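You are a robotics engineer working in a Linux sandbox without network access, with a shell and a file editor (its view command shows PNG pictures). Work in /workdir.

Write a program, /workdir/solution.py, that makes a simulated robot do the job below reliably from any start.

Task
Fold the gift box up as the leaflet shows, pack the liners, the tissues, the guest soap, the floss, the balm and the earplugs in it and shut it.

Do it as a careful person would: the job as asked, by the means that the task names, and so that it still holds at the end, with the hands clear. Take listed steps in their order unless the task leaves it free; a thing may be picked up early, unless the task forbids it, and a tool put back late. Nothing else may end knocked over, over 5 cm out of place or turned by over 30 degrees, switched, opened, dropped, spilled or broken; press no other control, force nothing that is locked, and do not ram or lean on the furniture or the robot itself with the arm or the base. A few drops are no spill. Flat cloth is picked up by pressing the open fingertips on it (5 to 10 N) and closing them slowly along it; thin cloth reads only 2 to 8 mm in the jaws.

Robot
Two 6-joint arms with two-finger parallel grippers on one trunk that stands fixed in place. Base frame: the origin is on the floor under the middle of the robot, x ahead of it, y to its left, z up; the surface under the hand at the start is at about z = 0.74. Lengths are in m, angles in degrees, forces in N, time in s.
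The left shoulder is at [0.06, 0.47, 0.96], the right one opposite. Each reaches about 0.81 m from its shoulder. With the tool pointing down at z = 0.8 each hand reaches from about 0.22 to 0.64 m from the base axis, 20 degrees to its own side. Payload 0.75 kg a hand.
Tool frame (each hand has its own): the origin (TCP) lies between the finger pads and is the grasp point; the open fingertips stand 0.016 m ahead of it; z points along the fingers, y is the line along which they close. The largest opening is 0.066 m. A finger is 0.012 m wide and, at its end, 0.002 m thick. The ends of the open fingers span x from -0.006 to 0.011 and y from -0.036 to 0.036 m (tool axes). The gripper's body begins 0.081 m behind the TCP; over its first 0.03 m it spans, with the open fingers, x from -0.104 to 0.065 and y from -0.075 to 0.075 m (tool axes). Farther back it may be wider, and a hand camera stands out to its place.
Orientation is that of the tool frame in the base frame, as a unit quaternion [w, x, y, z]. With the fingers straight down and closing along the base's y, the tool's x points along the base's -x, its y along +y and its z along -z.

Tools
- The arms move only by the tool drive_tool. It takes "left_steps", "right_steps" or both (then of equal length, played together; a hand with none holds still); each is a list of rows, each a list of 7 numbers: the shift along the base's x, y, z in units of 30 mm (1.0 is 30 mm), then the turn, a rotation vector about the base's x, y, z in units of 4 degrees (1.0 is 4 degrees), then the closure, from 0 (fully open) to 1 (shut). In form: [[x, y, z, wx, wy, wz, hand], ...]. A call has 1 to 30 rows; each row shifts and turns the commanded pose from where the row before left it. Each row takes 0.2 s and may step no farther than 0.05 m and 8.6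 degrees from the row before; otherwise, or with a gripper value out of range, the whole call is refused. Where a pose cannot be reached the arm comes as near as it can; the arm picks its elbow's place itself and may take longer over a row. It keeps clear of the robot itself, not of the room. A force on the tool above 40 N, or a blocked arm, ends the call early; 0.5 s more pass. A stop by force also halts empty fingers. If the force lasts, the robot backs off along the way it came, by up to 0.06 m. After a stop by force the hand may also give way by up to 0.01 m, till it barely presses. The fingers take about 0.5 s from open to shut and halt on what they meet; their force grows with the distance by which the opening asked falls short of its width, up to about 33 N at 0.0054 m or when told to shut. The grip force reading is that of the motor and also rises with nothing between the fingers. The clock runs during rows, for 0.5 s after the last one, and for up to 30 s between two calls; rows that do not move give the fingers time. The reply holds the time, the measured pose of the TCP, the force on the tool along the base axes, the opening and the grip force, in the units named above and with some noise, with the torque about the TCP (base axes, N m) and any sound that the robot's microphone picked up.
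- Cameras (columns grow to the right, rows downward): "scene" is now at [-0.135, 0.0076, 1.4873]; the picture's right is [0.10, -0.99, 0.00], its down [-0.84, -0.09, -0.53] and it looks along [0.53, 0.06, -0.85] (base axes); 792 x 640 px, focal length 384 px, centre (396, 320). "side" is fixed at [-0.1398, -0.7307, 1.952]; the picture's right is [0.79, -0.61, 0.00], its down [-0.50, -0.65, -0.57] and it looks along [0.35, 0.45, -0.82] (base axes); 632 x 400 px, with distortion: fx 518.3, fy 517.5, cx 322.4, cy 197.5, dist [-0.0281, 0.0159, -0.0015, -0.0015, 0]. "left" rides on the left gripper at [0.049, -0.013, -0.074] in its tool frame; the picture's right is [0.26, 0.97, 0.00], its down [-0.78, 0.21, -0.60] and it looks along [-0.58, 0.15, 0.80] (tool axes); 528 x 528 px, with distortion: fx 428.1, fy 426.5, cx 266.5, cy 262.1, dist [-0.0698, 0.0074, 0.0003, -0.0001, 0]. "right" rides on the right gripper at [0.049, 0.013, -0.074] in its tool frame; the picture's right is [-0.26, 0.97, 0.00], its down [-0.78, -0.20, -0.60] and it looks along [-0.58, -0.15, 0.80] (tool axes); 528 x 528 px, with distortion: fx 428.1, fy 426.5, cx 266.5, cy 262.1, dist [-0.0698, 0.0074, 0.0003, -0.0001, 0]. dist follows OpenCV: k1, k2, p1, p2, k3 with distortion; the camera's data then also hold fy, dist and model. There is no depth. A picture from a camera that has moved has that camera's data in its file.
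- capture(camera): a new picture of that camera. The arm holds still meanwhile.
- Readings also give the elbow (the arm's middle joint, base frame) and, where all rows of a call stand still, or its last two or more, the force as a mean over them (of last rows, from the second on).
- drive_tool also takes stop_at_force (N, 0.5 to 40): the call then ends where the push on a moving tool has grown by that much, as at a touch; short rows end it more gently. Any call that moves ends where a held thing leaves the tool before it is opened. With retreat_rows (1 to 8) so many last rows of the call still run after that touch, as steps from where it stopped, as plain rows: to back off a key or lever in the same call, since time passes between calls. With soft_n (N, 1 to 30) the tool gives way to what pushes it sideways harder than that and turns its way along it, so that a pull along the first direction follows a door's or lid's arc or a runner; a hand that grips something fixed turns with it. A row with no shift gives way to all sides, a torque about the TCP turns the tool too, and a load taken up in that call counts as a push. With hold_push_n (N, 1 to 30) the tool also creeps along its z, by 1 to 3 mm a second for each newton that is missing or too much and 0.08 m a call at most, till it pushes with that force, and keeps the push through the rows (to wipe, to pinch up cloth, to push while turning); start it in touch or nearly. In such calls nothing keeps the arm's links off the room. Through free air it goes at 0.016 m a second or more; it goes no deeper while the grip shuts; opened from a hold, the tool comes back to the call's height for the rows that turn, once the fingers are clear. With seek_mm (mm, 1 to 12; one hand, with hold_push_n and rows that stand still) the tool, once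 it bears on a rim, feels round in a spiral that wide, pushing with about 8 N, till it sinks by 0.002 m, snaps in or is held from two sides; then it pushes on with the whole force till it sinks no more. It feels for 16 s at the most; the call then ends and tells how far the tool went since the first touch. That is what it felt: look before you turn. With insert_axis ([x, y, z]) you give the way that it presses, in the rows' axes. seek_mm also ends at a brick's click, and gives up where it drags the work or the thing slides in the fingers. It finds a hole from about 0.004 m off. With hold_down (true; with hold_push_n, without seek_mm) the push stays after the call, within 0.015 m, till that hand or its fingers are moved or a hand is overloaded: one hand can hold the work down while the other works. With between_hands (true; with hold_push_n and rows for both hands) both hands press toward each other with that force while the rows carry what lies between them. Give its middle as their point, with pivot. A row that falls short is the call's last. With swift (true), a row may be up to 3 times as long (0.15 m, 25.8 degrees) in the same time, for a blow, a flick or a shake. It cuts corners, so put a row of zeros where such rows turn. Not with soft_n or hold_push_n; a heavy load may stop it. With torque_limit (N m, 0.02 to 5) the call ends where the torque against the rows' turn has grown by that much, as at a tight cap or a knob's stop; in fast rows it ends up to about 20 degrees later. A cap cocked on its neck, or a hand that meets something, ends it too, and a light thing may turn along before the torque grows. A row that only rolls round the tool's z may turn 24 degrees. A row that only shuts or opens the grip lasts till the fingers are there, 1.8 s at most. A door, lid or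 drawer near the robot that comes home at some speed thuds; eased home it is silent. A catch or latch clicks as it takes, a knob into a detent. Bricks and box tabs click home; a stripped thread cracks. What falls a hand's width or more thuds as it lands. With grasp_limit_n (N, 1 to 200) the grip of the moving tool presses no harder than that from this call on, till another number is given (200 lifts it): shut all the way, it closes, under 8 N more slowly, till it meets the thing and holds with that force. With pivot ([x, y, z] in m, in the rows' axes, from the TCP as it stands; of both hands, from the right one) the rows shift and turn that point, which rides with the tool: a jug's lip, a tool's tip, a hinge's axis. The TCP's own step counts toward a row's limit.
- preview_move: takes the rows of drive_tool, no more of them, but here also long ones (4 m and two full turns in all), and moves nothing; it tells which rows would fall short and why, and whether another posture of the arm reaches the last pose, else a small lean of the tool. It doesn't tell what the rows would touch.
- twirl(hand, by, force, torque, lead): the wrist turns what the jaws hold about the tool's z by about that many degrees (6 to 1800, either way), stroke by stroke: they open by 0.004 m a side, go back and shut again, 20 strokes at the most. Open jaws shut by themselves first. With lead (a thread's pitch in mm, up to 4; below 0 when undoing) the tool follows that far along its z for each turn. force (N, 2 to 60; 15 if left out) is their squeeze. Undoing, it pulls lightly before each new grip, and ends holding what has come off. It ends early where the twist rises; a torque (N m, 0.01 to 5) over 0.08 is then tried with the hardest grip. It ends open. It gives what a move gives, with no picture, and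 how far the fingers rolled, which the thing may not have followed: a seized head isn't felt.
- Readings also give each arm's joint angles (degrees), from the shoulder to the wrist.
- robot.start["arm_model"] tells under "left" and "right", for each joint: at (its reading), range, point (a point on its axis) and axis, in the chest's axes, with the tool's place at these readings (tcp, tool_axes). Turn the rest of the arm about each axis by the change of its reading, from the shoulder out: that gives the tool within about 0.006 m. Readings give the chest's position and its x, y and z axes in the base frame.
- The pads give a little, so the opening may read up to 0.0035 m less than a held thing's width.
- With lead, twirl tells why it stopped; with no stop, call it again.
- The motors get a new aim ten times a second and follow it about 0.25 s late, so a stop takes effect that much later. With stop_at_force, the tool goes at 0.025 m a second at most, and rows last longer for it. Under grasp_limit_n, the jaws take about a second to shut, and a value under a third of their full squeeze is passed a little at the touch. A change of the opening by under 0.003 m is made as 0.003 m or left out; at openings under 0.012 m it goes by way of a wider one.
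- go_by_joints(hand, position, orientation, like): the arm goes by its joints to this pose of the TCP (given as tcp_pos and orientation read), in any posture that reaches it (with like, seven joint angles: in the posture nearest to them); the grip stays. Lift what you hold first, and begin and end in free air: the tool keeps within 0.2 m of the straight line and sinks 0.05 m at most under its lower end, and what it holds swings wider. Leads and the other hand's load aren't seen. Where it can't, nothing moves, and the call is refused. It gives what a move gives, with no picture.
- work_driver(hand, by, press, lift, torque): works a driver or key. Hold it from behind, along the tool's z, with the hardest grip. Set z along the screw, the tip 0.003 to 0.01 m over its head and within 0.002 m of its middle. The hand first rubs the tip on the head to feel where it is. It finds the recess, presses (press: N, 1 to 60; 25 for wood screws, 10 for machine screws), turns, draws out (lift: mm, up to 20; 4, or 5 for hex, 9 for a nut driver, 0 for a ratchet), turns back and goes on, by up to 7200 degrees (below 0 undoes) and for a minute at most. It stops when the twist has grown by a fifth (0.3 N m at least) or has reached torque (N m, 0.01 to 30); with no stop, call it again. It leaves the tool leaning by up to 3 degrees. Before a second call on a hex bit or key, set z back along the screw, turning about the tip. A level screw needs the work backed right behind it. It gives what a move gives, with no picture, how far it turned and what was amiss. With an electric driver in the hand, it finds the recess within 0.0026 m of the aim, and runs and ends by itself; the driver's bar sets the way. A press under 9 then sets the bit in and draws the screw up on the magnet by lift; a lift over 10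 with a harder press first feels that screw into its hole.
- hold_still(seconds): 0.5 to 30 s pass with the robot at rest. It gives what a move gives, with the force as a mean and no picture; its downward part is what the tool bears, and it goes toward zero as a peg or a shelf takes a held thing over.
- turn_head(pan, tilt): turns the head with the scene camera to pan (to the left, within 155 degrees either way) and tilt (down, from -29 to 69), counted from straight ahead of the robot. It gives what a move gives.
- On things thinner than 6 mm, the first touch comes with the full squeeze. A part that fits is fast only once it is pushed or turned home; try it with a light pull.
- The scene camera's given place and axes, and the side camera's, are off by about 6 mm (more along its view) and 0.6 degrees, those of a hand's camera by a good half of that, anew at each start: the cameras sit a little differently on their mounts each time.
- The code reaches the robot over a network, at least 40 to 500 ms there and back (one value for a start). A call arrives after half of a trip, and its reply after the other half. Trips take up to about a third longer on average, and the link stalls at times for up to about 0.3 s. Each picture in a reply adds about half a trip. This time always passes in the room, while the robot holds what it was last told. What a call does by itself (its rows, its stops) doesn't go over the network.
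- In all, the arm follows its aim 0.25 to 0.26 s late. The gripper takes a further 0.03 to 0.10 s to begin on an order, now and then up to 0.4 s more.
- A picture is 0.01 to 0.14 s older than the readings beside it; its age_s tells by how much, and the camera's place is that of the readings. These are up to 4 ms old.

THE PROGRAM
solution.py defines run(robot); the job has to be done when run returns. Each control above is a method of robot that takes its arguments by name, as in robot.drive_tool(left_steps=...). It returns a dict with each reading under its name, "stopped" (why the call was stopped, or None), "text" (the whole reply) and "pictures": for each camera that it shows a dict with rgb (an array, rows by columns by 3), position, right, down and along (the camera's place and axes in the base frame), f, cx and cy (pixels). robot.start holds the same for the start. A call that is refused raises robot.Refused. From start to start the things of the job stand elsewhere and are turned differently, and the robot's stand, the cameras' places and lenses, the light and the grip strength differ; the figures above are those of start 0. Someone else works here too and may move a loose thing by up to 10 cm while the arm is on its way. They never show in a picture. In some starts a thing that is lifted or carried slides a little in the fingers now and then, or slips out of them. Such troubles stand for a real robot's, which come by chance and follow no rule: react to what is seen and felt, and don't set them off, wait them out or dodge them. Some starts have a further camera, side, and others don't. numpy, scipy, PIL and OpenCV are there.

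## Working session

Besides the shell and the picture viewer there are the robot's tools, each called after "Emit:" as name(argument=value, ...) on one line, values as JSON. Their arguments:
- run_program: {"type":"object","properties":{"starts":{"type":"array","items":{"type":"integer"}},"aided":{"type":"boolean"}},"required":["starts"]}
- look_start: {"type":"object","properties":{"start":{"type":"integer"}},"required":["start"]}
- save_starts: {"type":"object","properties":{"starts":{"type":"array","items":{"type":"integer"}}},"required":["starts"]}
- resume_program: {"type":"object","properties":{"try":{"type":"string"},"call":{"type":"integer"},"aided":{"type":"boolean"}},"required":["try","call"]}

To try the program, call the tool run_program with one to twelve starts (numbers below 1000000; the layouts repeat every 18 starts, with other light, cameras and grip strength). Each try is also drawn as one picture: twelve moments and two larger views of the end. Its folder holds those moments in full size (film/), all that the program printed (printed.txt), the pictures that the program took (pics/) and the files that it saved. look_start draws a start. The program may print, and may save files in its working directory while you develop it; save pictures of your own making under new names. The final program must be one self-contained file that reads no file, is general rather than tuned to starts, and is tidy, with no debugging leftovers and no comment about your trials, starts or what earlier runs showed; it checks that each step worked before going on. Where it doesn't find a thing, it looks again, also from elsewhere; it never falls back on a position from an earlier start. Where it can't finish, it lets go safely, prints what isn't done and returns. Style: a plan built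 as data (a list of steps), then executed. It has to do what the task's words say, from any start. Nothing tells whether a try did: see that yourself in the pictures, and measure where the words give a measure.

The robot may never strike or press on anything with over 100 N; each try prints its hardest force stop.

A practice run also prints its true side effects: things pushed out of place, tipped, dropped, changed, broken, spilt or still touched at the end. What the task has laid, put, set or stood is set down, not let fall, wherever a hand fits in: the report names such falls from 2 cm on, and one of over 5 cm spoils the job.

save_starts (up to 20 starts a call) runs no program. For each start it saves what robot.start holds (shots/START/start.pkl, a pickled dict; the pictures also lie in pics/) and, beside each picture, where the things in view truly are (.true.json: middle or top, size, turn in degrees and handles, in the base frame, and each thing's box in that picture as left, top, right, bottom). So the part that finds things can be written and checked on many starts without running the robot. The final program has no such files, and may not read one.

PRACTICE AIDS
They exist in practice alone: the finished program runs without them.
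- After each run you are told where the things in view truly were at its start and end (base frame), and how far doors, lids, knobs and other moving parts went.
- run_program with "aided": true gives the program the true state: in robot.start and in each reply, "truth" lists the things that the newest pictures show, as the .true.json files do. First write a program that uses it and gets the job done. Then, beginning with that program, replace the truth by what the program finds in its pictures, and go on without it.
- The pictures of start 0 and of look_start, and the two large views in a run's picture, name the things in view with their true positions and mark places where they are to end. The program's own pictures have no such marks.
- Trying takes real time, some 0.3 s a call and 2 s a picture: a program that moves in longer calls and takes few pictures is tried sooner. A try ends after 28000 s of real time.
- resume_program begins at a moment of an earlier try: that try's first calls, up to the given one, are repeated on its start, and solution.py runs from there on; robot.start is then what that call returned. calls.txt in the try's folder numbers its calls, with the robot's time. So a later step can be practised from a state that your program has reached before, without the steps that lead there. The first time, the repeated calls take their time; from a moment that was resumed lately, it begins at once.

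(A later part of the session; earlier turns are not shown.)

View /workdir/v/a.png

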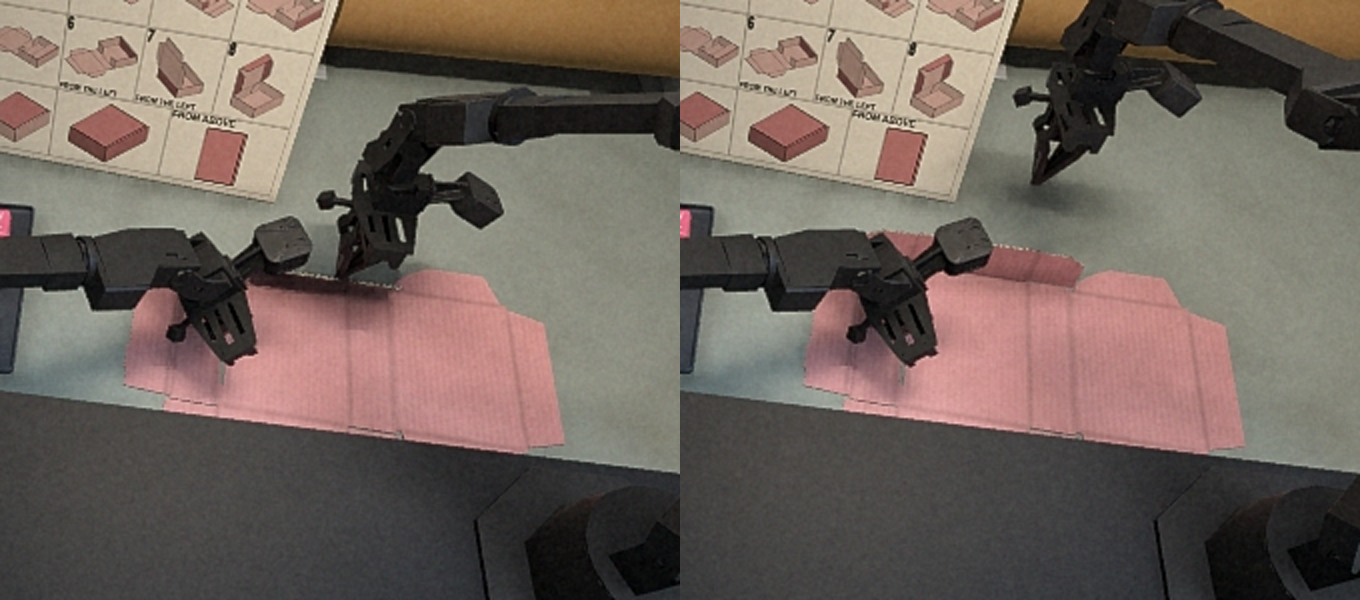

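```bash
cd /workdir; ls; wc -l src/*; cat src/a_geometry.py src/b_arms.py
```

```text
allv.pkl
cal_003_start13.pkl
cal_003_start16.pkl
cal_003_start6.pkl
dev.py
exp.py
kin.py
lg
lib0.py
mk.sh
pics
runs
sheet.py
shots
show.py
solution.py
src
start0
t1.py
t10.py
t11.py
t12.py
t13.py
t14.py
t15.py
t16.py
t2.py
t3.py
t4.py
t5.py
t6.py
t7.py
t8.py
t9.py
v
   99 src/a_geometry.py
  221 src/b_arms.py
   92 src/c_box.py
  195 src/d_sight.py
   28 src/e_hands.py
  108 src/x_dev.py
  743 total
import cv2
import numpy as np
from scipy.ndimage import gaussian_filter, map_coordinates
from scipy.optimize import least_squares
from scipy.spatial.transform import Rotation

# ---------------------------------------------------------------- geometry

MM = 1e-3
TABLE = 0.74
UP = np.array([0.0, 0.0, 1.0])
DOWN = np.diag([-1.0, 1.0, -1.0])


class Trouble(Exception):
    """A step did not work and could not be put right."""


def unit(v):
    v = np.asarray(v, float)
    return v / (np.linalg.norm(v, axis=-1, keepdims=True) + 1e-12)


def turn(axis, degrees):
    """Rotation matrix about a unit axis."""
    x, y, z = axis
    c, s = np.cos(np.radians(degrees)), np.sin(np.radians(degrees))
    k = 1 - c
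    return np.array([[c + x * x * k, x * y * k - z * s, x * z * k + y * s],
                     [x * y * k + z * s, c + y * y * k, y * z * k - x * s],
                     [x * z * k - y * s, y * z * k + x * s, c + z * z * k]])


def rot_x(degrees):
    return turn((1, 0, 0), degrees)


def rot_y(degrees):
    return turn((0, 1, 0), degrees)


def rot_z(degrees):
    return turn((0, 0, 1), degrees)


def from_vector(degrees):
    size = float(np.linalg.norm(degrees))
    return turn(np.asarray(degrees) / size, size) if size > 1e-12 else np.eye(3)


def to_vector(matrix):
    return Rotation.from_matrix(matrix).as_rotvec(degrees=True)


def wrap(degrees, period=360.0):
    return (degrees + period / 2) % period - period / 2


class Pose:
    """A frame: its origin p and its axes, the columns of R."""

    def __init__(self, p=(0, 0, 0), R=None):
        self.p = np.array(p, float)
        self.R = np.eye(3) if R is None else np.array(R, float)

    def __matmul__(self, other):
        return Pose(self.p + self.R @ other.p, self.R @ other.R)

    def __call__(self, points):
        return np.asarray(points, float) @ self.R.T + self.p

    def inverse(self):
        return Pose(-self.R.T @ self.p, self.R.T)

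    def shifted(self, by):
        return Pose(self.p + by, self.R)

    def toward(self, other, share):
        swing = to_vector(other.R @ self.R.T)
        return Pose(self.p + share * (other.p - self.p), from_vector(share * swing) @ self.R)

    def gap(self, other):
        """Distance and angle to another frame."""
        return np.linalg.norm(other.p - self.p), np.linalg.norm(to_vector(other.R @ self.R.T))


def about(point, axis, degrees):
    """The motion that turns about a line."""
    R = turn(axis, degrees)
    return Pose(np.asarray(point) - R @ point, R)


def on_table(x, y, yaw):
    return Pose((x, y, TABLE), rot_z(yaw))


def yaw_of(pose):
    return np.degrees(np.arctan2(pose.R[1, 0], pose.R[0, 0]))


# -------------------------------------------------------------------- arms

UPPER_ARM = np.array([0.0596, 0.0, 0.3])
FOREARM, WRIST_TO_TCP = 0.3, 0.1998
JOINT_RANGE = np.array([[-175, 175], [-104, 70], [2, 178], [-175, 175], [-105, 126], [-175, 175]])
SAG = np.array([0.0, 0.21, 0.09, 1.1, 0.9, 0.0])           # degrees per N m of gravity load
FRICTION = np.array([0.19, 0.38, 0.42, 0.22, 0.28, 0.2])   # dead band in degrees, unloaded
FRICTION_PER_LOAD = np.array([0.0, 0.12, 0.0, 0.0, 0.0, 0.0])
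FLEX = np.array([0.0, 0.0, 0.0, 0.25, 0.3, 0.0])           # unread bending, degrees per N m
YIELD = np.array([0.37, 0.22, 0.12, 0.65, 0.5, 1.0])       # degrees per N m that the hand exerts
OPENING = 0.066
FINGERTIP = np.array([2.6, 33.1, 16.5]) * MM               # middle of an open finger's end


class Aim:
    """What a hand is to do: its pose, the gap of its fingers, and the force with which it pushes."""

    def __init__(self, pose, gap, push=(0, 0, 0)):
        self.pose, self.gap, self.push = pose, gap, np.array(push, float)

    def toward(self, other, share):
        return Aim(self.pose.toward(other.pose, share), other.gap, self.push + share * (other.push - self.push))

    def shifted(self, by):
        return Aim(self.pose.shifted(by), self.gap, self.push)

    def pushing(self, push):
        return Aim(self.pose, self.gap, push)

    def opened(self, gap):
        return Aim(self.pose, gap, self.push)

    def rows_to(self, other, step, swing):
        distance, angle = self.pose.gap(other.pose)
        return max(1, int(np.ceil(max(distance / step, angle / swing, np.linalg.norm(other.push - self.push) / 4) - 1e-6)))


class Arm:
    """One arm's kinematics, the errors of its readings, and what it was last told."""

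    def __init__(self, name):
        self.name = name
        self.side = s = 1 if name == 'left' else -1
        self.shoulder = np.array([0.06, 0.47 * s, 0.96])
        axes = [[0.2558 * s, 0.9667, 0], [-0.7755, 0.2052 * s, -0.597], [-0.5771, 0.1526 * s, 0.8023]]
        self.drawn_mount = Pose((0.0485, -0.0129 * s, -0.0741), Rotation.from_matrix(np.transpose(axes)).as_matrix())
        self.errors = np.zeros(17)      # joint offsets; camera turn and shift; base shift and tilt (degrees, mm)
        self.joints = np.zeros(6)       # as last read
        self.told = Pose()              # the commanded pose, in the robot's own terms
        self.aim = Aim(Pose(), OPENING)
        self.meant = np.zeros(6)        # joint angles that the last command was to bring about
        self.drift = np.zeros(6)        # the way each joint last moved
        self.gap = OPENING
        self.force = np.zeros(3)

    def chain(self, q):
        """Points on the joints' axes, the axes, and the tool's pose."""
        s = self.side
        R = rot_z(-s * q[0])
        axes = [np.array([0, 0, -s]), R[:, 1], R[:, 1]]
        R = R @ rot_y(q[1])
        elbow = self.shoulder + R @ UPPER_ARM
        R = R @ rot_y(q[2])
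        wrist = elbow + FOREARM * R[:, 2]
        axes.append(-s * R[:, 2])
        R = R @ rot_z(-s * q[3])
        axes.append(R[:, 1])
        R = R @ rot_y(q[4]) @ rot_z(-s * q[5])
        axes.append(-s * R[:, 2])
        points = np.array([self.shoulder, self.shoulder, elbow, wrist, wrist, wrist])
        return points, np.array(axes), Pose(wrist + WRIST_TO_TCP * R[:, 2], R)

    def forward(self, q):
        return self.chain(q)[2]

    def inverse(self, pose):
        """Elbow-up joint angles for a pose; a pose out of reach gives the stretched arm."""
        s = self.side
        w = pose.p - WRIST_TO_TCP * pose.R[:, 2] - self.shoulder
        a, b = np.linalg.norm(UPPER_ARM), FOREARM
        d = min(np.linalg.norm(w), a + b - 1e-6)
        heading = np.degrees(np.arctan2(w[1], w[0]))
        upper = np.arctan2(np.hypot(w[0], w[1]), w[2]) - np.arccos((a * a + d * d - b * b) / (2 * a * d))
        fore = np.degrees(upper + np.pi - np.arccos((a * a + b * b - d * d) / (2 * a * b)))
        lift = np.degrees(upper - np.arctan2(UPPER_ARM[0], UPPER_ARM[2]))
        M = (rot_z(heading) @ rot_y(fore)).T @ pose.R
        roll = np.degrees(np.arctan2(M[1, 2], M[0, 2]))
        bend = np.degrees(np.arccos(np.clip(M[2, 2], -1, 1)))
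        spin = np.degrees(np.arctan2(M[2, 1], -M[2, 0]))
        return np.array([-s * heading, lift, fore - lift, -s * roll, bend, -s * spin])

    def slack(self, pose):
        """How much farther the arm could stretch at this pose."""
        wrist = pose.p - WRIST_TO_TCP * pose.R[:, 2]
        return np.linalg.norm(UPPER_ARM) + FOREARM - np.linalg.norm(wrist - self.shoulder)

    def loads(self, q):
        """Gravity's torque on each joint."""
        points, axes, tool = self.chain(q)
        shoulder, elbow, wrist = points[1], points[2], points[3]
        places = np.array([0.3 * shoulder + 0.7 * elbow, 0.65 * elbow + 0.35 * wrist, 0.15 * elbow + 0.85 * wrist,
                           wrist + 0.05 * tool.R[:, 2], wrist + 0.115 * tool.R[:, 2]])
        weights = 9.81 * np.array([0.79, 0.32, 0.41, 0.115, 0.55])
        torques = np.zeros(6)
        for j in range(1, 6):
            lever = weights[j - 1:] @ (places[j - 1:] - points[j])
            torques[j] = axes[j][1] * lever[0] - axes[j][0] * lever[1]
        return torques

    def true_pose(self, q, errors=None):
        errors = self.errors if errors is None else errors
        return self.base(errors) @ self.forward(q + errors[:6] + FLEX * self.loads(q))

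    def base(self, errors):
        return Pose(self.shoulder + errors[12:15] * MM, from_vector([*errors[15:], 0])) @ Pose(-self.shoulder)

    def mount(self, errors=None):
        errors = self.errors if errors is None else errors
        return Pose(self.drawn_mount.p + errors[9:12] * MM, from_vector(errors[6:9]) @ self.drawn_mount.R)

    def joints_for(self, pose):
        """The readings at which the tool truly has this pose."""
        q = self.inverse(self.base(self.errors).inverse() @ pose)
        return q - self.errors[:6] - FLEX * self.loads(q)

    def reaches(self, pose, margin=3.0):
        q = self.joints_for(pose)
        inside = np.all(q > JOINT_RANGE[:, 0] + margin) and np.all(q < JOINT_RANGE[:, 1] - margin)
        return bool(inside and self.slack(pose) > 0.004 and q[2] > 20 and q[4] > 8)

    @property
    def pose(self):
        return self.true_pose(self.joints)

    def command_for(self, aim):
        """The command that brings an aim about against sag, friction and the arm's give."""
        q = self.joints_for(aim.pose)
        moves = np.abs(q - self.meant) > 0.03
        self.drift = np.where(moves, np.sign(q - self.meant), self.drift)
        self.meant = np.where(moves, q, self.meant)
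        load = self.loads(q)
        points, axes, tool = self.chain(q)
        effort = np.cross(axes, tool(FINGERTIP * [1, 0, 1]) - points) @ aim.push
        return self.forward(q + self.drift * (FRICTION + FRICTION_PER_LOAD * np.abs(load)) - SAG * load + YIELD * effort)

    def read(self, reply):
        w, x, y, z = reply[self.name + '_orientation']
        pose = Pose(reply[self.name + '_tcp_pos'], Rotation.from_quat([x, y, z, w]).as_matrix())
        self.joints = self.refined(np.delete(np.array(reply[self.name + '_joint angles'], float), 2), pose)
        self.gap = reply[self.name + '_finger_gap']
        self.force = np.array(reply[self.name + '_wrist_force'], float)

    def refined(self, q, pose):
        """Joint angles near q that give the tool's reading, which has more digits than theirs."""
        for _ in range(2):
            points, axes, tool = self.chain(q)
            jacobian = np.vstack([np.cross(axes, tool.p - points).T * np.pi / 180 / MM, axes.T * 2])
            miss = np.r_[(pose.p - tool.p) / MM, to_vector(pose.R @ tool.R.T) * 2]
            q = q + np.linalg.solve(jacobian.T @ jacobian + 0.01 * np.eye(6), jacobian.T @ miss)
        return q


class Body:
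    """Moves both arms through true poses."""

    def __init__(self, robot):
        self.robot = robot
        self.arms = {name: Arm(name) for name in ('left', 'right')}
        self.left, self.right = self.arms['left'], self.arms['right']
        self.reply = None
        self.take(robot.start)

    def take(self, reply):
        self.reply = reply
        for arm in self.arms.values():
            arm.read(reply)
        return reply

    def send_to(self, arm, pose):
        """A move by the joints, after which the commanded pose is known exactly."""
        x, y, z, w = Rotation.from_matrix(pose.R).as_quat()
        self.take(self.robot.go_by_joints(hand=arm.name, position=[float(v) for v in pose.p],
                                          orientation=[float(v) for v in (w, x, y, z)]))
        arm.told = pose
        self.start_afresh(arm)

    @staticmethod
    def start_afresh(arm):
        arm.aim, arm.meant, arm.drift = Aim(arm.pose, arm.aim.gap), arm.joints.copy(), np.zeros(6)

    def move(self, ways, step=0.03, swing=6.5, **options):
        """Takes the hands through their aims side by side. An aim may be given as (aim, step) for its own pace."""
        rows = {arm: [] for arm in ways}
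        for i in range(max(len(way) for way in ways.values())):
            legs = {}
            for arm, way in ways.items():
                aim = way[i] if i < len(way) else arm.aim
                legs[arm] = (arm.aim, *(aim if isinstance(aim, tuple) else (aim, step)))
            count = max(start.rows_to(end, pace, swing) for start, end, pace in legs.values())
            for k in range(1, count + 1):
                self.add_rows(rows, {arm: start.toward(end, k / count) for arm, (start, end, _) in legs.items()})
        for begin in range(0, len(next(iter(rows.values()))), 30):
            steps = {arm.name + '_steps': rows[arm][begin:begin + 30] for arm in rows}
            reply = self.take(self.robot.drive_tool(**steps, **options))
            if reply['stopped']:
                for arm in rows:
                    arm.told = arm.forward(arm.joints)
                    self.start_afresh(arm)
                raise Trouble('an arm was stopped: ' + str(reply['stopped']))

    @staticmethod
    def add_rows(rows, aims):
        commands = {arm: arm.command_for(aim) for arm, aim in aims.items()}
        count = max(int(max(np.divide(arm.told.gap(command), (0.048, 8.4)))) + 1 for arm, command in commands.items())
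        for arm, command in commands.items():
            shift = (command.p - arm.told.p) / 0.03 / count
            swing = to_vector(command.R @ arm.told.R.T) / 4 / count
            closure = np.clip(1 - aims[arm].gap / OPENING, 0, 1)
            rows[arm] += [[float(v) for v in (*shift, *swing, closure)]] * count
            arm.told, arm.aim = command, aims[arm]
```

```bash
cd /workdir; cat src/c_box.py src/d_sight.py src/e_hands.py
```

```text
# ----------------------------------------------------------------- the box
# Box frame: origin on the table under the floor's middle, y toward the front wall, z up.
# Side +1 is the one at +x. Outlines are those of the flat blank, in mm.

CARD = 3 * MM
HALF_WIDTH, HALF_DEPTH, HEIGHT = 101.5 * MM, 76.5 * MM, 51 * MM


def mirrored(half):
    return half + [(-x, y) for x, y in half[::-1]]


def make_panels():
    """Each panel's parent, a point on its crease, the crease's axis, and its outline."""
    panels = {
        'floor': (None, (0, 0), (1, 0), mirrored([(101.5, -76.5), (101.5, 76.5)])),
        'front': ('floor', (0, 76.5), (1, 0), mirrored([(103, 76.5), (103, 126.8)])),
        'rim': ('front', (0, 126.8), (1, 0), mirrored([(99, 126.8), (99, 133.3)])),
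        'inner': ('rim', (0, 133.3), (1, 0), mirrored([(99, 133.3), (96.1, 182.3), (73.5, 182.3), (72, 185.3),
                                                       (40, 185.3), (38.5, 182.3)])),
        'back': ('floor', (0, -76.5), (-1, 0), mirrored([(102.5, -127), (102.5, -76.5)])),
        'lid': ('back', (0, -127), (-1, 0), mirrored([(98, -270.5), (98, -127)])),
        'flap': ('lid', (0, -270.5), (-1, 0), mirrored([(80.8, -312.3), (93, -270.5)])),
    }
    for s, sign in ((1, '+'), (-1, '-')):
        def half(outline):
            return [(s * x, y) for x, y in outline][::s]
        panels['side' + sign] = ('floor', (s * 101.5, 0), (0, -s), half([(101.5, -73.5), (152, -73.5), (152, 73.5), (101.5, 73.5)]))
        panels['front ear' + sign] = ('side' + sign, (0, 73.5), (1, 0),
                                      half([(105, 73.5), (150.1, 73.5), (150.1, 113.7), (140, 133.8), (105, 133.8)]))
        panels['back ear' + sign] = ('side' + sign, (0, -73.5), (-1, 0),
                                     half([(105, -131), (140, -131), (150.1, -111), (150.1, -73.5), (105, -73.5)]))
        panels['wing' + sign] = ('lid', (s * 98, 0), (0, -s), half([(98, -263), (139.5, -247.2), (139.5, -180), (131.5, -162.5),
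                                                                    (122, -147), (112, -137.3), (98, -131.5)]))
    return {name: (parent, np.array([*point, 0]) * MM + UP * CARD / 2, np.array([*axis, 0.0]),
                   np.c_[np.array(outline) * MM, np.full(len(outline), CARD / 2)])
            for name, (parent, point, axis, outline) in panels.items()}


PANELS = make_panels()
SLOTS = [np.array([(37.7, 68.3), (37.7, 72.8), (74.4, 72.8), (74.4, 68.3)])[::s] * [s * MM, MM] for s in (1, -1)]


class Box:
    """Where the box lies and how far each crease is folded."""

    def __init__(self, pose, folds=None):
        self.pose = pose
        self.folds = {name: 0.0 for name in PANELS}
        self.folds.update(folds or {})

    def changed(self, folds):
        return Box(self.pose, {**self.folds, **folds})

    def frames(self):
        """For each panel, the motion from the flat blank's coordinates to the base frame."""
        frames = {}
        for name, (parent, point, axis, _) in PANELS.items():
            frames[name] = frames[parent] @ about(point, axis, self.folds[name]) if parent else self.pose
        return frames


def flat_mask(resolution, margin=0.04):
    """The flat blank as a picture from above, and the box coordinates of its first pixel."""
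    corner = np.array([-0.152, -0.313]) - margin
    size = np.ceil((np.array([0.304, 0.499]) + 2 * margin) / resolution).astype(int)
    mask = np.zeros(size[::-1], np.uint8)
    for _, _, _, outline in PANELS.values():
        cv2.fillPoly(mask, [np.round((outline[:, :2] - corner) / resolution * 16).astype(np.int32)], 1, shift=4)
    return mask, corner


def flat_edges():
    """Points along the flat blank's cut edges, with their outward normals."""
    mask, corner = flat_mask(0.5 * MM)
    points, normals = [], []
    for outline in [panel[3][:, :2] for panel in PANELS.values()] + SLOTS:
        for a, b in zip(outline, np.roll(outline, -1, 0)):
            length = np.linalg.norm(b - a)
            normal = unit([b[1] - a[1], a[0] - b[0]])
            for along in np.arange(3 * MM, length - 2.9 * MM, 5 * MM):
                point = a + unit(b - a) * along
                column, row = np.round((point + 5 * MM * normal - corner) / (0.5 * MM)).astype(int)
                if not mask[row, column] or any(outline is slot for slot in SLOTS):
                    points.append([*point, CARD])
                    normals.append([*normal, 0])
    return np.array(points), np.array(normals)


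FLAT_EDGES = flat_edges()


# ------------------------------------------------------------------- sight

class Picture:
    """A camera's picture with its lens and its pose."""

    def __init__(self, data):
        self.rgb = np.asarray(data['rgb'])[..., :3].astype(np.float32)
        self.height, self.width = self.rgb.shape[:2]
        self.focal = np.array([data['f'], data.get('fy', data['f'])], float)
        self.centre = np.array([data['cx'], data['cy']], float)
        self.dist = np.array(data.get('dist', np.zeros(5)), float)
        axes = np.transpose([data['right'], data['down'], data['along']])
        self.given = self.pose = Pose(data['position'], Rotation.from_matrix(axes).as_matrix())
        self.arm = self.joints = None
        soft = gaussian_filter(self.rgb, (0.6, 0.6, 0))
        self.bright = soft.max(2)
        self.red = 300 * (soft[..., 0] - soft[..., 1]) / (soft.sum(2) + 60)

    def project(self, points, pose=None):
        pose = pose or self.pose
        q = (np.asarray(points) - pose.p) @ pose.R
        depth = np.maximum(q[..., 2], 1e-3)
        x, y = np.clip(q[..., 0] / depth, -1.6, 1.6), np.clip(q[..., 1] / depth, -1.6, 1.6)
        k1, k2, p1, p2, k3 = self.dist
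        r2 = x * x + y * y
        scale = 1 + r2 * (k1 + r2 * (k2 + r2 * k3))
        bent = np.stack([x * scale + 2 * p1 * x * y + p2 * (r2 + 2 * x * x),
                         y * scale + p1 * (r2 + 2 * y * y) + 2 * p2 * x * y], -1)
        return bent * self.focal + self.centre

    def on_plane(self, pixels, height):
        """Where the pixels' rays meet a level plane."""
        matrix = np.array([[self.focal[0], 0, self.centre[0]], [0, self.focal[1], self.centre[1]], [0, 0, 1]])
        flat = cv2.undistortPoints(np.asarray(pixels, float).reshape(-1, 1, 2), matrix, self.dist).reshape(-1, 2)
        rays = np.c_[flat, np.ones(len(flat))] @ self.pose.R.T
        return self.pose.p + rays * ((height - self.pose.p[2]) / np.minimum(rays[:, 2:], -1e-3))

    def shows(self, pixels, margin=3):
        return np.all((pixels > margin) & (pixels < [self.width - 1 - margin, self.height - 1 - margin]), -1)

    def card_masks(self):
        """Pixels of the card's colour, and dark ones (the robot), behind which anything may be."""
        level = np.percentile(self.bright, 85)
        dark = cv2.morphologyEx((self.bright < 0.42 * level).astype(np.uint8), cv2.MORPH_OPEN, np.ones((5, 5)))
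        red, green, blue = np.moveaxis(gaussian_filter(self.rgb, (1, 1, 0)), 2, 0)
        card = (self.red > 9) & (blue - green > -0.55 * (red - green)) & (dark == 0)
        return card, dark > 0


def sample(image, pixels, order=1):
    return map_coordinates(image, [pixels[..., 1], pixels[..., 0]], order=order, mode='nearest')


def find_steps(image, pixels, normals, reach, blind=None):
    """The steepest fall of an image along each normal: where it is and how steep."""
    offsets = np.arange(-reach - 1, reach + 1.01, 0.25)
    probes = pixels[:, None] + normals[:, None] * offsets[None, :, None]
    values = sample(image, probes)
    fall = values[:, :-4] - values[:, 4:]
    if blind is not None:
        fall = fall * (sample(blind, probes[:, 2:-2], 0) == 0)
    best, peak = fall.argmax(1), fall.max(1)
    near = np.abs(np.arange(fall.shape[1]) - best[:, None]) < 8
    weight = np.clip(fall - 0.6 * peak[:, None], 0, None) * near
    shift = weight @ offsets[2:-2] / (weight.sum(1) + 1e-9)
    return pixels + normals * shift[:, None], peak


def search_blank(picture):
    """The flat blank's pose by trying its outline at every turn and place on the table, and the match."""
    cell = 4 * MM
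    xs, ys = np.arange(-0.15, 1.0, cell), np.arange(-0.95, 0.7, cell)
    grid = np.stack([*np.meshgrid(xs, ys), np.full((len(ys), len(xs)), TABLE)], -1)
    pixels = picture.project(grid)
    card, dark = picture.card_masks()
    evidence = sample(np.where(card, 1.0, np.where(dark, 0.0, -1.0)), pixels) * picture.shows(pixels)
    mask, corner = flat_mask(cell, 0.025)
    shape = mask - 0.5 * (cv2.dilate(mask, np.ones((11, 11), np.uint8)) - mask)
    half, best = 92, (-np.inf, None)
    for yaw in np.arange(-180, 180, 3.0):
        R = rot_z(yaw)[:2, :2]
        template = cv2.warpAffine(shape.astype(np.float32), np.c_[R, R @ corner / cell + half], (2 * half + 1,) * 2)
        scores = cv2.matchTemplate(evidence.astype(np.float32), template, cv2.TM_CCORR)
        _, score, _, (column, row) = cv2.minMaxLoc(scores)
        if score > best[0]:
            best = (score, on_table(xs[column + half], ys[row + half], yaw))
    return best[1], best[0] / mask.sum()


def match_flat(picture, blank, reaches):
    """Fits the camera's pose to the flat blank's edges. Gives the matches and their typical miss in pixels."""
    points, normals = FLAT_EDGES
    start = blank.inverse() @ picture.pose
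    blind = cv2.dilate(picture.card_masks()[1].astype(np.uint8), np.ones((7, 7), np.uint8))
    change = np.zeros(6)

    def camera(v):
        return Pose(start.p + v[3:] * MM, from_vector(v[:3]) @ start.R)

    for reach in reaches:
        pixels = picture.project(points, camera(change))
        across = unit(picture.project(points + 1e-4 * normals, camera(change)) - pixels)
        found, peak = find_steps(picture.red, pixels, across, reach, blind)
        good = picture.shows(pixels, 5) & (peak > 3.5)
        if good.sum() < 25:
            return None, np.inf
        matches = points[good], found[good], across[good]

        def misses(v):
            return np.r_[edge_misses(picture, camera(v), matches), v[:3] * reach * 0.04, v[3:] * reach * 0.012]

        change = least_squares(misses, change, loss='cauchy', f_scale=max(0.3, reach / 5), max_nfev=15).x
    return matches, np.median(np.abs(edge_misses(picture, camera(change), matches)))


def edge_misses(picture, camera, matches):
    points, found, across = matches
    return np.sum((picture.project(points, camera) - found) * across, 1)


def finger_edges():
    """Points on the open fingers' outline as a hand's camera sees it, with the outline's direction."""
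    points, directions = [], []
    for s in (1, -1):
        far, near = np.array([-2.16, s * 33.14, 16.6]), np.array([7.36, s * 33.1, 16.4])
        outer = np.array([7.36, s * 36.96, 16.4])
        far_edge, outer_edge = np.array([-0.371, s * 0.105, -1]), np.array([0.201, s * 0.433, -1])
        points += [far + far_edge * t for t in np.linspace(3, 30, 10)]
        points += [far + (near - far) * t for t in np.linspace(0.15, 0.85, 8)]
        points += [outer + outer_edge * t for t in np.linspace(3, 14, 8)]
        directions += [s * far_edge] * 10 + [s * (far - near)] * 8 + [-s * outer_edge] * 8
    return np.array(points) * MM, unit(directions) * MM


def match_fingers(arm, pictures):
    """Finds the open fingers, the only thing that is dark in all of a hand's pictures."""
    picture, brightest = pictures[0], np.max([p.bright for p in pictures], 0)
    points, directions = finger_edges()
    darkness = -np.minimum(brightest, 0.6 * np.percentile(brightest, 70))
    errors = arm.errors.copy()

    def outline(errors):
        pixels = picture.project(points, arm.mount(errors))
        along = unit(picture.project(points + 0.1 * directions, arm.mount(errors)) - pixels)
        return pixels, np.c_[-along[:, 1], along[:, 0]]

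    shifts = np.stack(np.meshgrid(*[np.arange(-12, 12.1, 1.0)] * 3), -1).reshape(-1, 3)
    errors[9:12] = 0
    across = outline(errors)[1]
    tried = picture.project(points[None] - shifts[:, None] * MM, arm.mount(errors))
    errors[9:12] = shifts[np.argmax((sample(darkness, tried - 4 * across) - sample(darkness, tried + 4 * across)).sum(1))]
    for reach in (7, 4, 3):
        pixels, across = outline(errors)
        found, peak = find_steps(darkness, pixels, across, reach)
        good = picture.shows(pixels) & (peak > 10)
        matches = points[good], found[good], across[good]

        def misses(shift):
            return np.r_[edge_misses(picture, arm.mount(np.r_[errors[:9], shift]), matches), 0.05 * shift]

        errors[9:12] = least_squares(misses, errors[9:12], loss='cauchy', f_scale=max(0.5, reach / 4)).x
    return matches


ERROR_SPREAD = np.array([1.2, 0.7, 0.8, 3.5, 2.0, 2.5, 0.25, 0.25, 0.25, 4.0, 4.0, 4.0, 3.0, 3.0, 2.0, 0.3, 0.3])


def calibrate(arms, views, blank, fingers):
    """Fits the arms' errors and the blank's pose to all matched hand pictures. Gives the pose and the misses."""
    first = np.array([blank.p[0] / MM, blank.p[1] / MM, yaw_of(blank)])
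    bent = [picture.joints + FLEX * picture.arm.loads(picture.joints) for picture, _ in views]

    def view_misses(x):
        back = on_table(x[0] * MM, x[1] * MM, x[2]).inverse()
        errors = dict(zip(arms, x[3:].reshape(len(arms), -1)))
        ends = {arm: (back @ arm.base(errors[arm]), arm.mount(errors[arm])) for arm in arms}
        for (picture, matches), q in zip(views, bent):
            base, mount = ends[picture.arm]
            yield edge_misses(picture, base @ picture.arm.forward(q + errors[picture.arm][:6]) @ mount, matches)

    def misses(x):
        parts = [miss * min(1.0, np.sqrt(40 / len(miss))) for miss in view_misses(x)] + [(x[:3] - first) / [30, 30, 6]]
        for arm, errors in zip(arms, x[3:].reshape(len(arms), -1)):
            parts.append(errors / ERROR_SPREAD)
            if arm in fingers:
                picture, matches = fingers[arm]
                parts.append(0.7 * edge_misses(picture, arm.mount(errors), matches))
        return np.concatenate(parts)

    x = least_squares(misses, np.r_[first, np.concatenate([arm.errors for arm in arms])], loss='soft_l1', max_nfev=20).x
    for arm, errors in zip(arms, x[3:].reshape(len(arms), -1)):
        arm.errors = errors
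    return on_table(x[0] * MM, x[1] * MM, x[2]), [np.median(np.abs(miss)) for miss in view_misses(x)]


# ------------------------------------------------------------ hand postures

TIP_WIDTH, TIP_THICKNESS = 9.6 * MM, 2 * MM


def hand_axes(closing, lean=(0, 0, 0)):
    """Tool axes: closing along a level direction, the wrist leaning by a level vector of so many degrees."""
    closing = unit(closing)
    upright = np.array([np.cross(closing, -UP), closing, -UP]).T
    return from_vector(np.cross(UP, lean)) @ upright


def fingertip_at(point, R, finger=0, gap=0.0, push=(0, 0, 0)):
    """The aim that has a finger's end (+1 or -1 along the tool's y, 0 for both) over a point, its lowest corner level with it."""
    middle = R @ [FINGERTIP[0], finger * gap / 2, FINGERTIP[2]]
    drop = abs(R[2, 0]) * TIP_WIDTH / 2 + max(0.0, -R[2, 1] * finger if finger else abs(R[2, 1])) * TIP_THICKNESS
    return Aim(Pose(np.asarray(point) - middle + UP * drop, R), gap, push)


def reaching_axes(arm, point, least=0.0, slack=0.02):
    """Tool axes that lean toward the arm's shoulder just enough to reach a point."""
    inward = unit((arm.shoulder - point) * [1, 1, 0])
    for lean in np.arange(least, 50.0):
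        R = hand_axes(np.cross(inward, UP), inward * lean)
        if arm.slack(fingertip_at(point, R).pose) > slack:
            break
    return R
```

```bash
cd /workdir; cat src/x_dev.py; cat exp.py; cat mk.sh lg show.py t16.py; ls runs
```

```text
# ---- development harness
import pickle, os, time, sys
np.set_printoptions(precision=1, suppress=True, linewidth=200)
_log = None
def log(*a):
    global _log
    _log = _log or open('log.txt', 'w')
    print(*a, file=_log, flush=True)

class Counting:
    def __init__(self, robot, n=0):
        self.robot, self.n, self.start, self.Refused, self.truth = robot, n, robot.start, robot.Refused, None
    def __getattr__(self, name):
        def call(**k):
            r = getattr(self.robot, name)(**k); self.n += 1
            if 'truth' in r: self.truth = r['truth']
            return r
        return call

def save(body, name, **more):
    S = dict(n=body.robot.n, arms={k: dict(a.__dict__) for k, a in body.arms.items()}, **more)
    def plain(o):
        if isinstance(o, Pose): return ('Pose', o.p, o.R)
        if isinstance(o, Aim): return ('Aim', plain(o.pose), o.gap, o.push)
        if isinstance(o, Box): return ('Box', plain(o.pose), o.folds)
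        if isinstance(o, dict): return {k: plain(v) for k, v in o.items()}
        return o
    pickle.dump(plain(S), open(name + '.pkl', 'wb')); log('saved', name, 'at call', body.robot.n)

def unplain(o):
    if isinstance(o, tuple) and len(o) and isinstance(o[0], str) and o[0] == 'Pose': return Pose(o[1], o[2])
    if isinstance(o, tuple) and len(o) and isinstance(o[0], str) and o[0] == 'Box': return Box(unplain(o[1]), o[2])
    if isinstance(o, tuple) and len(o) and isinstance(o[0], str) and o[0] == 'Aim': return Aim(unplain(o[1]), o[2], o[3])
    if isinstance(o, dict): return {k: unplain(v) for k, v in o.items()}
    return o

def restore(robot, path):
    S = unplain(pickle.load(open('/workdir/runs/' + path + '.pkl', 'rb')))
    body = Body.__new__(Body); body.robot = Counting(robot, S['n'])
    body.arms = {k: Arm(k) for k in S['arms']}; body.left, body.right = body.arms['left'], body.arms['right']
    for k, a in body.arms.items(): a.__dict__.update(S['arms'][k]); a.aim = a.aim if isinstance(a.aim, Aim) else Aim(a.aim, OPENING)
    return body, S

SHORT = {'front wall': 'front', 'wall top': 'rim', 'inner wall': 'inner', 'back wall': 'back', 'lid': 'lid', 'lid flap': 'flap'}
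for _w, _s in (('left', '+'), ('right', '-')):
    SHORT.update({_w + ' side': 'side' + _s, _w + ' front ear': 'front ear' + _s, _w + ' back ear': 'back ear' + _s, _w + ' lid wing': 'wing' + _s})

def true_state(body):
    T = {t['name']: t for t in body.robot.truth or []}
    folds = {SHORT[n[9:]]: t['now'] for n, t in T.items() if 'now' in t}
    return T.get('gift box'), folds

def peek(body, tag='', cams=('scene',)):
    folds = {}; b = None
    for c in cams:
        body.robot.capture(camera=c); bb, f = true_state(body); folds.update(f); b = bb or b
    log(tag, 'call', body.robot.n, 'box', b and (b['centre'], b['yaw'], b['tilt']), {k: v for k, v in folds.items() if abs(v) > 0.5})
    return folds

def look(body, arm):
    p = Picture(body.robot.capture(camera=arm.name)['pictures'][arm.name]); p.arm = arm
    p.joints = arm.refined(arm.joints, p.given @ arm.drawn_mount.inverse()); p.pose = arm.true_pose(p.joints) @ arm.mount()
    return p

def dev_calibrate(body, count=7):
    blank, _ = search_blank(Picture(body.robot.start['pictures']['scene']))
    parks = {a: Pose((0.33, 0.42 * a.side, 1.02), DOWN) for a in body.arms.values()}
    for a in parks: body.send_to(a, parks[a])
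    rng = np.random.default_rng(1); views = []; fing = {}; arms = list(body.arms.values())
    for arm in (body.right, body.left):
        k = 0
        while k < count:
            R = from_vector(np.r_[rng.uniform(-40, 40, 2), 0]) @ rot_z(rng.uniform(-90, 90) - arm.side * 30) @ DOWN
            cam = Pose((0, 0, 0), R) @ arm.mount()
            if cam.R[2, 2] > -0.65: continue
            tgt = blank([rng.uniform(-.07, .07), rng.uniform(0.05, 0.13), 0])
            pose = Pose(tgt - cam.R[:, 2] * (rng.uniform(0.2, 0.33) if k > 1 else .34) - cam.p, R); q = arm.joints_for(pose); p = pose.p
            if not arm.reaches(pose) or q[2] < 35 or not 25 < q[4] < 112 or abs(q[3]) > 70 or abs(q[5]) > 130 or p[2] < .83 or not .28 < p[0] < .47 or not .27 < (p - .2 * R[:, 2])[0] < .5: continue
            body.move({arm: [Aim(pose, OPENING)] * 3}); pic = look(body, arm)
            m, miss = match_flat(pic, blank, (60, 45, 30, 20, 12, 6, 3, 2) if k < 2 else (25, 12, 6, 3, 2))
            log(arm.name, 'servo', (arm.pose.p - pose.p) / MM, 'miss', miss)
            if miss < .4: views.append((pic, m)); k += 1; blank, ms = calibrate(arms, views, blank, fing)
        pics = [v[0] for v in views if v[0].arm is arm]; fing[arm] = (pics[0], match_fingers(arm, pics))
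        body.move({arm: [Aim(parks[arm], OPENING)]})
    blank, ms = calibrate(arms, views, blank, fing); log(np.array(ms) * 10, blank.p / MM, yaw_of(blank)); log(body.left.errors, body.right.errors)
    return blank


def tip(arm, finger=0):
    return arm.pose([FINGERTIP[0], finger * arm.gap / 2, FINGERTIP[2]])

def true_box(body, box, cams=('scene',), tag=''):
    T = {}
    for c in cams:
        body.robot.capture(camera=c); T.update({t['name']: t for t in body.robot.truth})
    folds = {SHORT[n[9:]]: t['now'] for n, t in T.items() if 'now' in t}
    new = box.changed(folds); b = T.get('gift box')
    if b:
        pts = [(SHORT[n[9:]], np.array(t['centre'])) for n, t in T.items() if 'now' in t]
        fr = Box(Pose(), new.folds).frames()
        def mid(n): o = PANELS[n][3]; return fr[n]((o.min(0) + o.max(0)) / 2)
        pts = [(mid(n), c) for n, c in pts if n in ('front', 'back', 'lid', 'flap', 'side+', 'side-', 'rim')] + [(np.zeros(3), np.array(b['centre']))] * 2
        y0 = wrap(b['yaw'] + 180)
        x = least_squares(lambda v: np.r_[np.concatenate([(on_table(*v)(m) - c)[:2] / MM for m, c in pts]), v[2] - y0], [*b['centre'][:2], y0], loss='soft_l1').x
        new.pose = on_table(*x)
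    log(tag, 'call', body.robot.n, 'box', new.pose.p[:2] / MM, round(yaw_of(new.pose), 1), 'tilt', b and b['tilt'], {k: v for k, v in folds.items() if abs(v) > 0.5})
    return new
def run(robot):
    body,S=restore(robot,'018_start16/side'); box=S['box']; R=body.right; L=body.left
    s=1; out=box.pose.R[:,0]*s; Rm=hand_axes(box.pose.R[:,0],out*14); g=.0
    def wall(a,r=.042,f=4):
        c,n=np.cos(np.radians(a)),np.sin(np.radians(a)); rad=out*c+UP*n; tan=-out*n+UP*c
        return fingertip_at(box.pose([s*.1015,-.055,CARD/2])+rad*r-tan*.003,hand_axes(box.pose.R[:,0],out*np.interp(a,[40,100,160],[16,16,5])),0,g,tan*f)
    def tb(tag): 
        true_box(body,box,('scene',),tag)
    last=45
    for a,wait in ((140,0),(140,0),(140,3),(140,10),(140,30),(140,60)):
        p=wall(last-12,f=0)
        body.move({R:[fingertip_at(box.pose([.165,-.055,.08]),Rm),fingertip_at(box.pose([.165,-.055,.035]),Rm),p.shifted(out*.005)]+[(wall(b),.012) for b in np.arange(a,last-10,-10)[::-1]]})
        if wait: tb('at %d'%a)
        for k in range(0,wait,30): body.robot.hold_still(seconds=min(wait,30))
        body.move({R:[(wall(b,f=0),.012) for b in np.arange(a,45,-12)]+[fingertip_at(box.pose([.165,-.055,.035]),Rm),fingertip_at(box.pose([.165,-.055,.08]),Rm)]})
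        last=true_box(body,box,('scene',),'released after %d'%wait).folds['side+']
    body.robot.hold_still(seconds=30); tb('rested'); save(body,'side',box=true_box(body,box))
#!/bin/bash
cd /workdir; cat src/[a-w]_*.py src/x_dev.py $1 > solution.py; python3 -c "import solution"
#!/bin/bash
cat $(ls -dt /workdir/runs/* | head -1)/log.txt
import sys,glob,cv2,numpy as np,os
# show.py pattern cols scale [first last]  -> v/a.png from the newest run (or RUN=...)
d=os.environ.get('RUN') or sorted(glob.glob('/workdir/runs/*'),key=os.path.getmtime)[-1]
F=sorted(f for p in sys.argv[1].split(',') for f in glob.glob(f'{d}/pics/*{p}*.png') if '/000_' not in f); cols=int(sys.argv[2]); sc=float(sys.argv[3])
if len(sys.argv)>4: F=eval('F['+sys.argv[4]+']') if ':' in sys.argv[4] else [F[int(i)] for i in sys.argv[4].split(',')]
ims=[]
for f in F:
    im=cv2.imread(f)
    if 'left' in f or 'right' in f: im=cv2.rotate(im,cv2.ROTATE_180)
    elif 'scene' in f:
        c=eval(os.environ.get('CROP','(330,130,680,480)')); im=im[c[1]:c[3],c[0]:c[2]]
    im=cv2.resize(im,(int(528*sc),int(528*sc)),interpolation=cv2.INTER_AREA if im.shape[0]>528*sc else cv2.INTER_CUBIC); cv2.putText(im,os.path.basename(f)[:-4],(3,14),0,.5,(0,255,255),1); ims.append(im)
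while len(ims)%cols: ims.append(ims[0]*0)
cv2.imwrite('/workdir/v/a.png',np.vstack([np.hstack(ims[i:i+cols]) for i in range(0,len(ims),cols)]))
import sys
exec(''.join(open(f'src/{n}.py').read() for n in('a_geometry','b_arms','c_box','d_sight','x_dev')))
import json,glob
from PIL import Image
body,S=restore(None.__class__ and type('R',(),dict(start=None,Refused=None)),'015_start16/A'); box=S['box']; R=body.right
def load(f,arm):
    d=json.load(open(f[:-4]+'.json')); d['rgb']=np.array(Image.open(f)); p=Picture(d); p.arm=arm
    q=arm.inverse(p.given@arm.drawn_mount.inverse()); p.joints=q; p.pose=arm.true_pose(q)@arm.mount(); return p
tiles=[]
for f in sorted(glob.glob('runs/016_start16/pics/*_right.png'))[-8:-4]:
    p=load(f,R); im=cv2.resize(p.rgb.astype(np.uint8),None,fx=2,fy=2)
    for n,P in PANELS.items():
        o=P[3].copy(); o[:,2]=CARD; pts=np.vstack([np.linspace(a,b,8) for a,b in zip(o,np.roll(o,-1,0))])
        cv2.polylines(im,[(p.project(box.pose(pts))*2+.5).astype(np.int32)],True,(0,255,0),1)
    pts,_=finger_edges(); pts[:,1]-=np.sign(pts[:,1])*(0.066-0.045)/2
    for u in p.project(pts,R.mount()): cv2.circle(im,tuple((u*2+.5).astype(int)),1,(255,255,0),-1)
    tiles.append(im[::-1,::-1][400:1000,100:800])
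cv2.imwrite('v/a.png',np.vstack([np.hstack(tiles[:2]),np.hstack(tiles[2:])])[...,::-1])
print(R.errors)
002_start0
003_start13
003_start16
003_start6
004_start16
005_start16
005_start17
005_start8
006_start16
007_start16
008_start16
009_start16
010_start16
011_start16
012_start16
013_start16
014_start16
015_start16
016_start16
017_start16
018_start16
019_start16
020_start16
```

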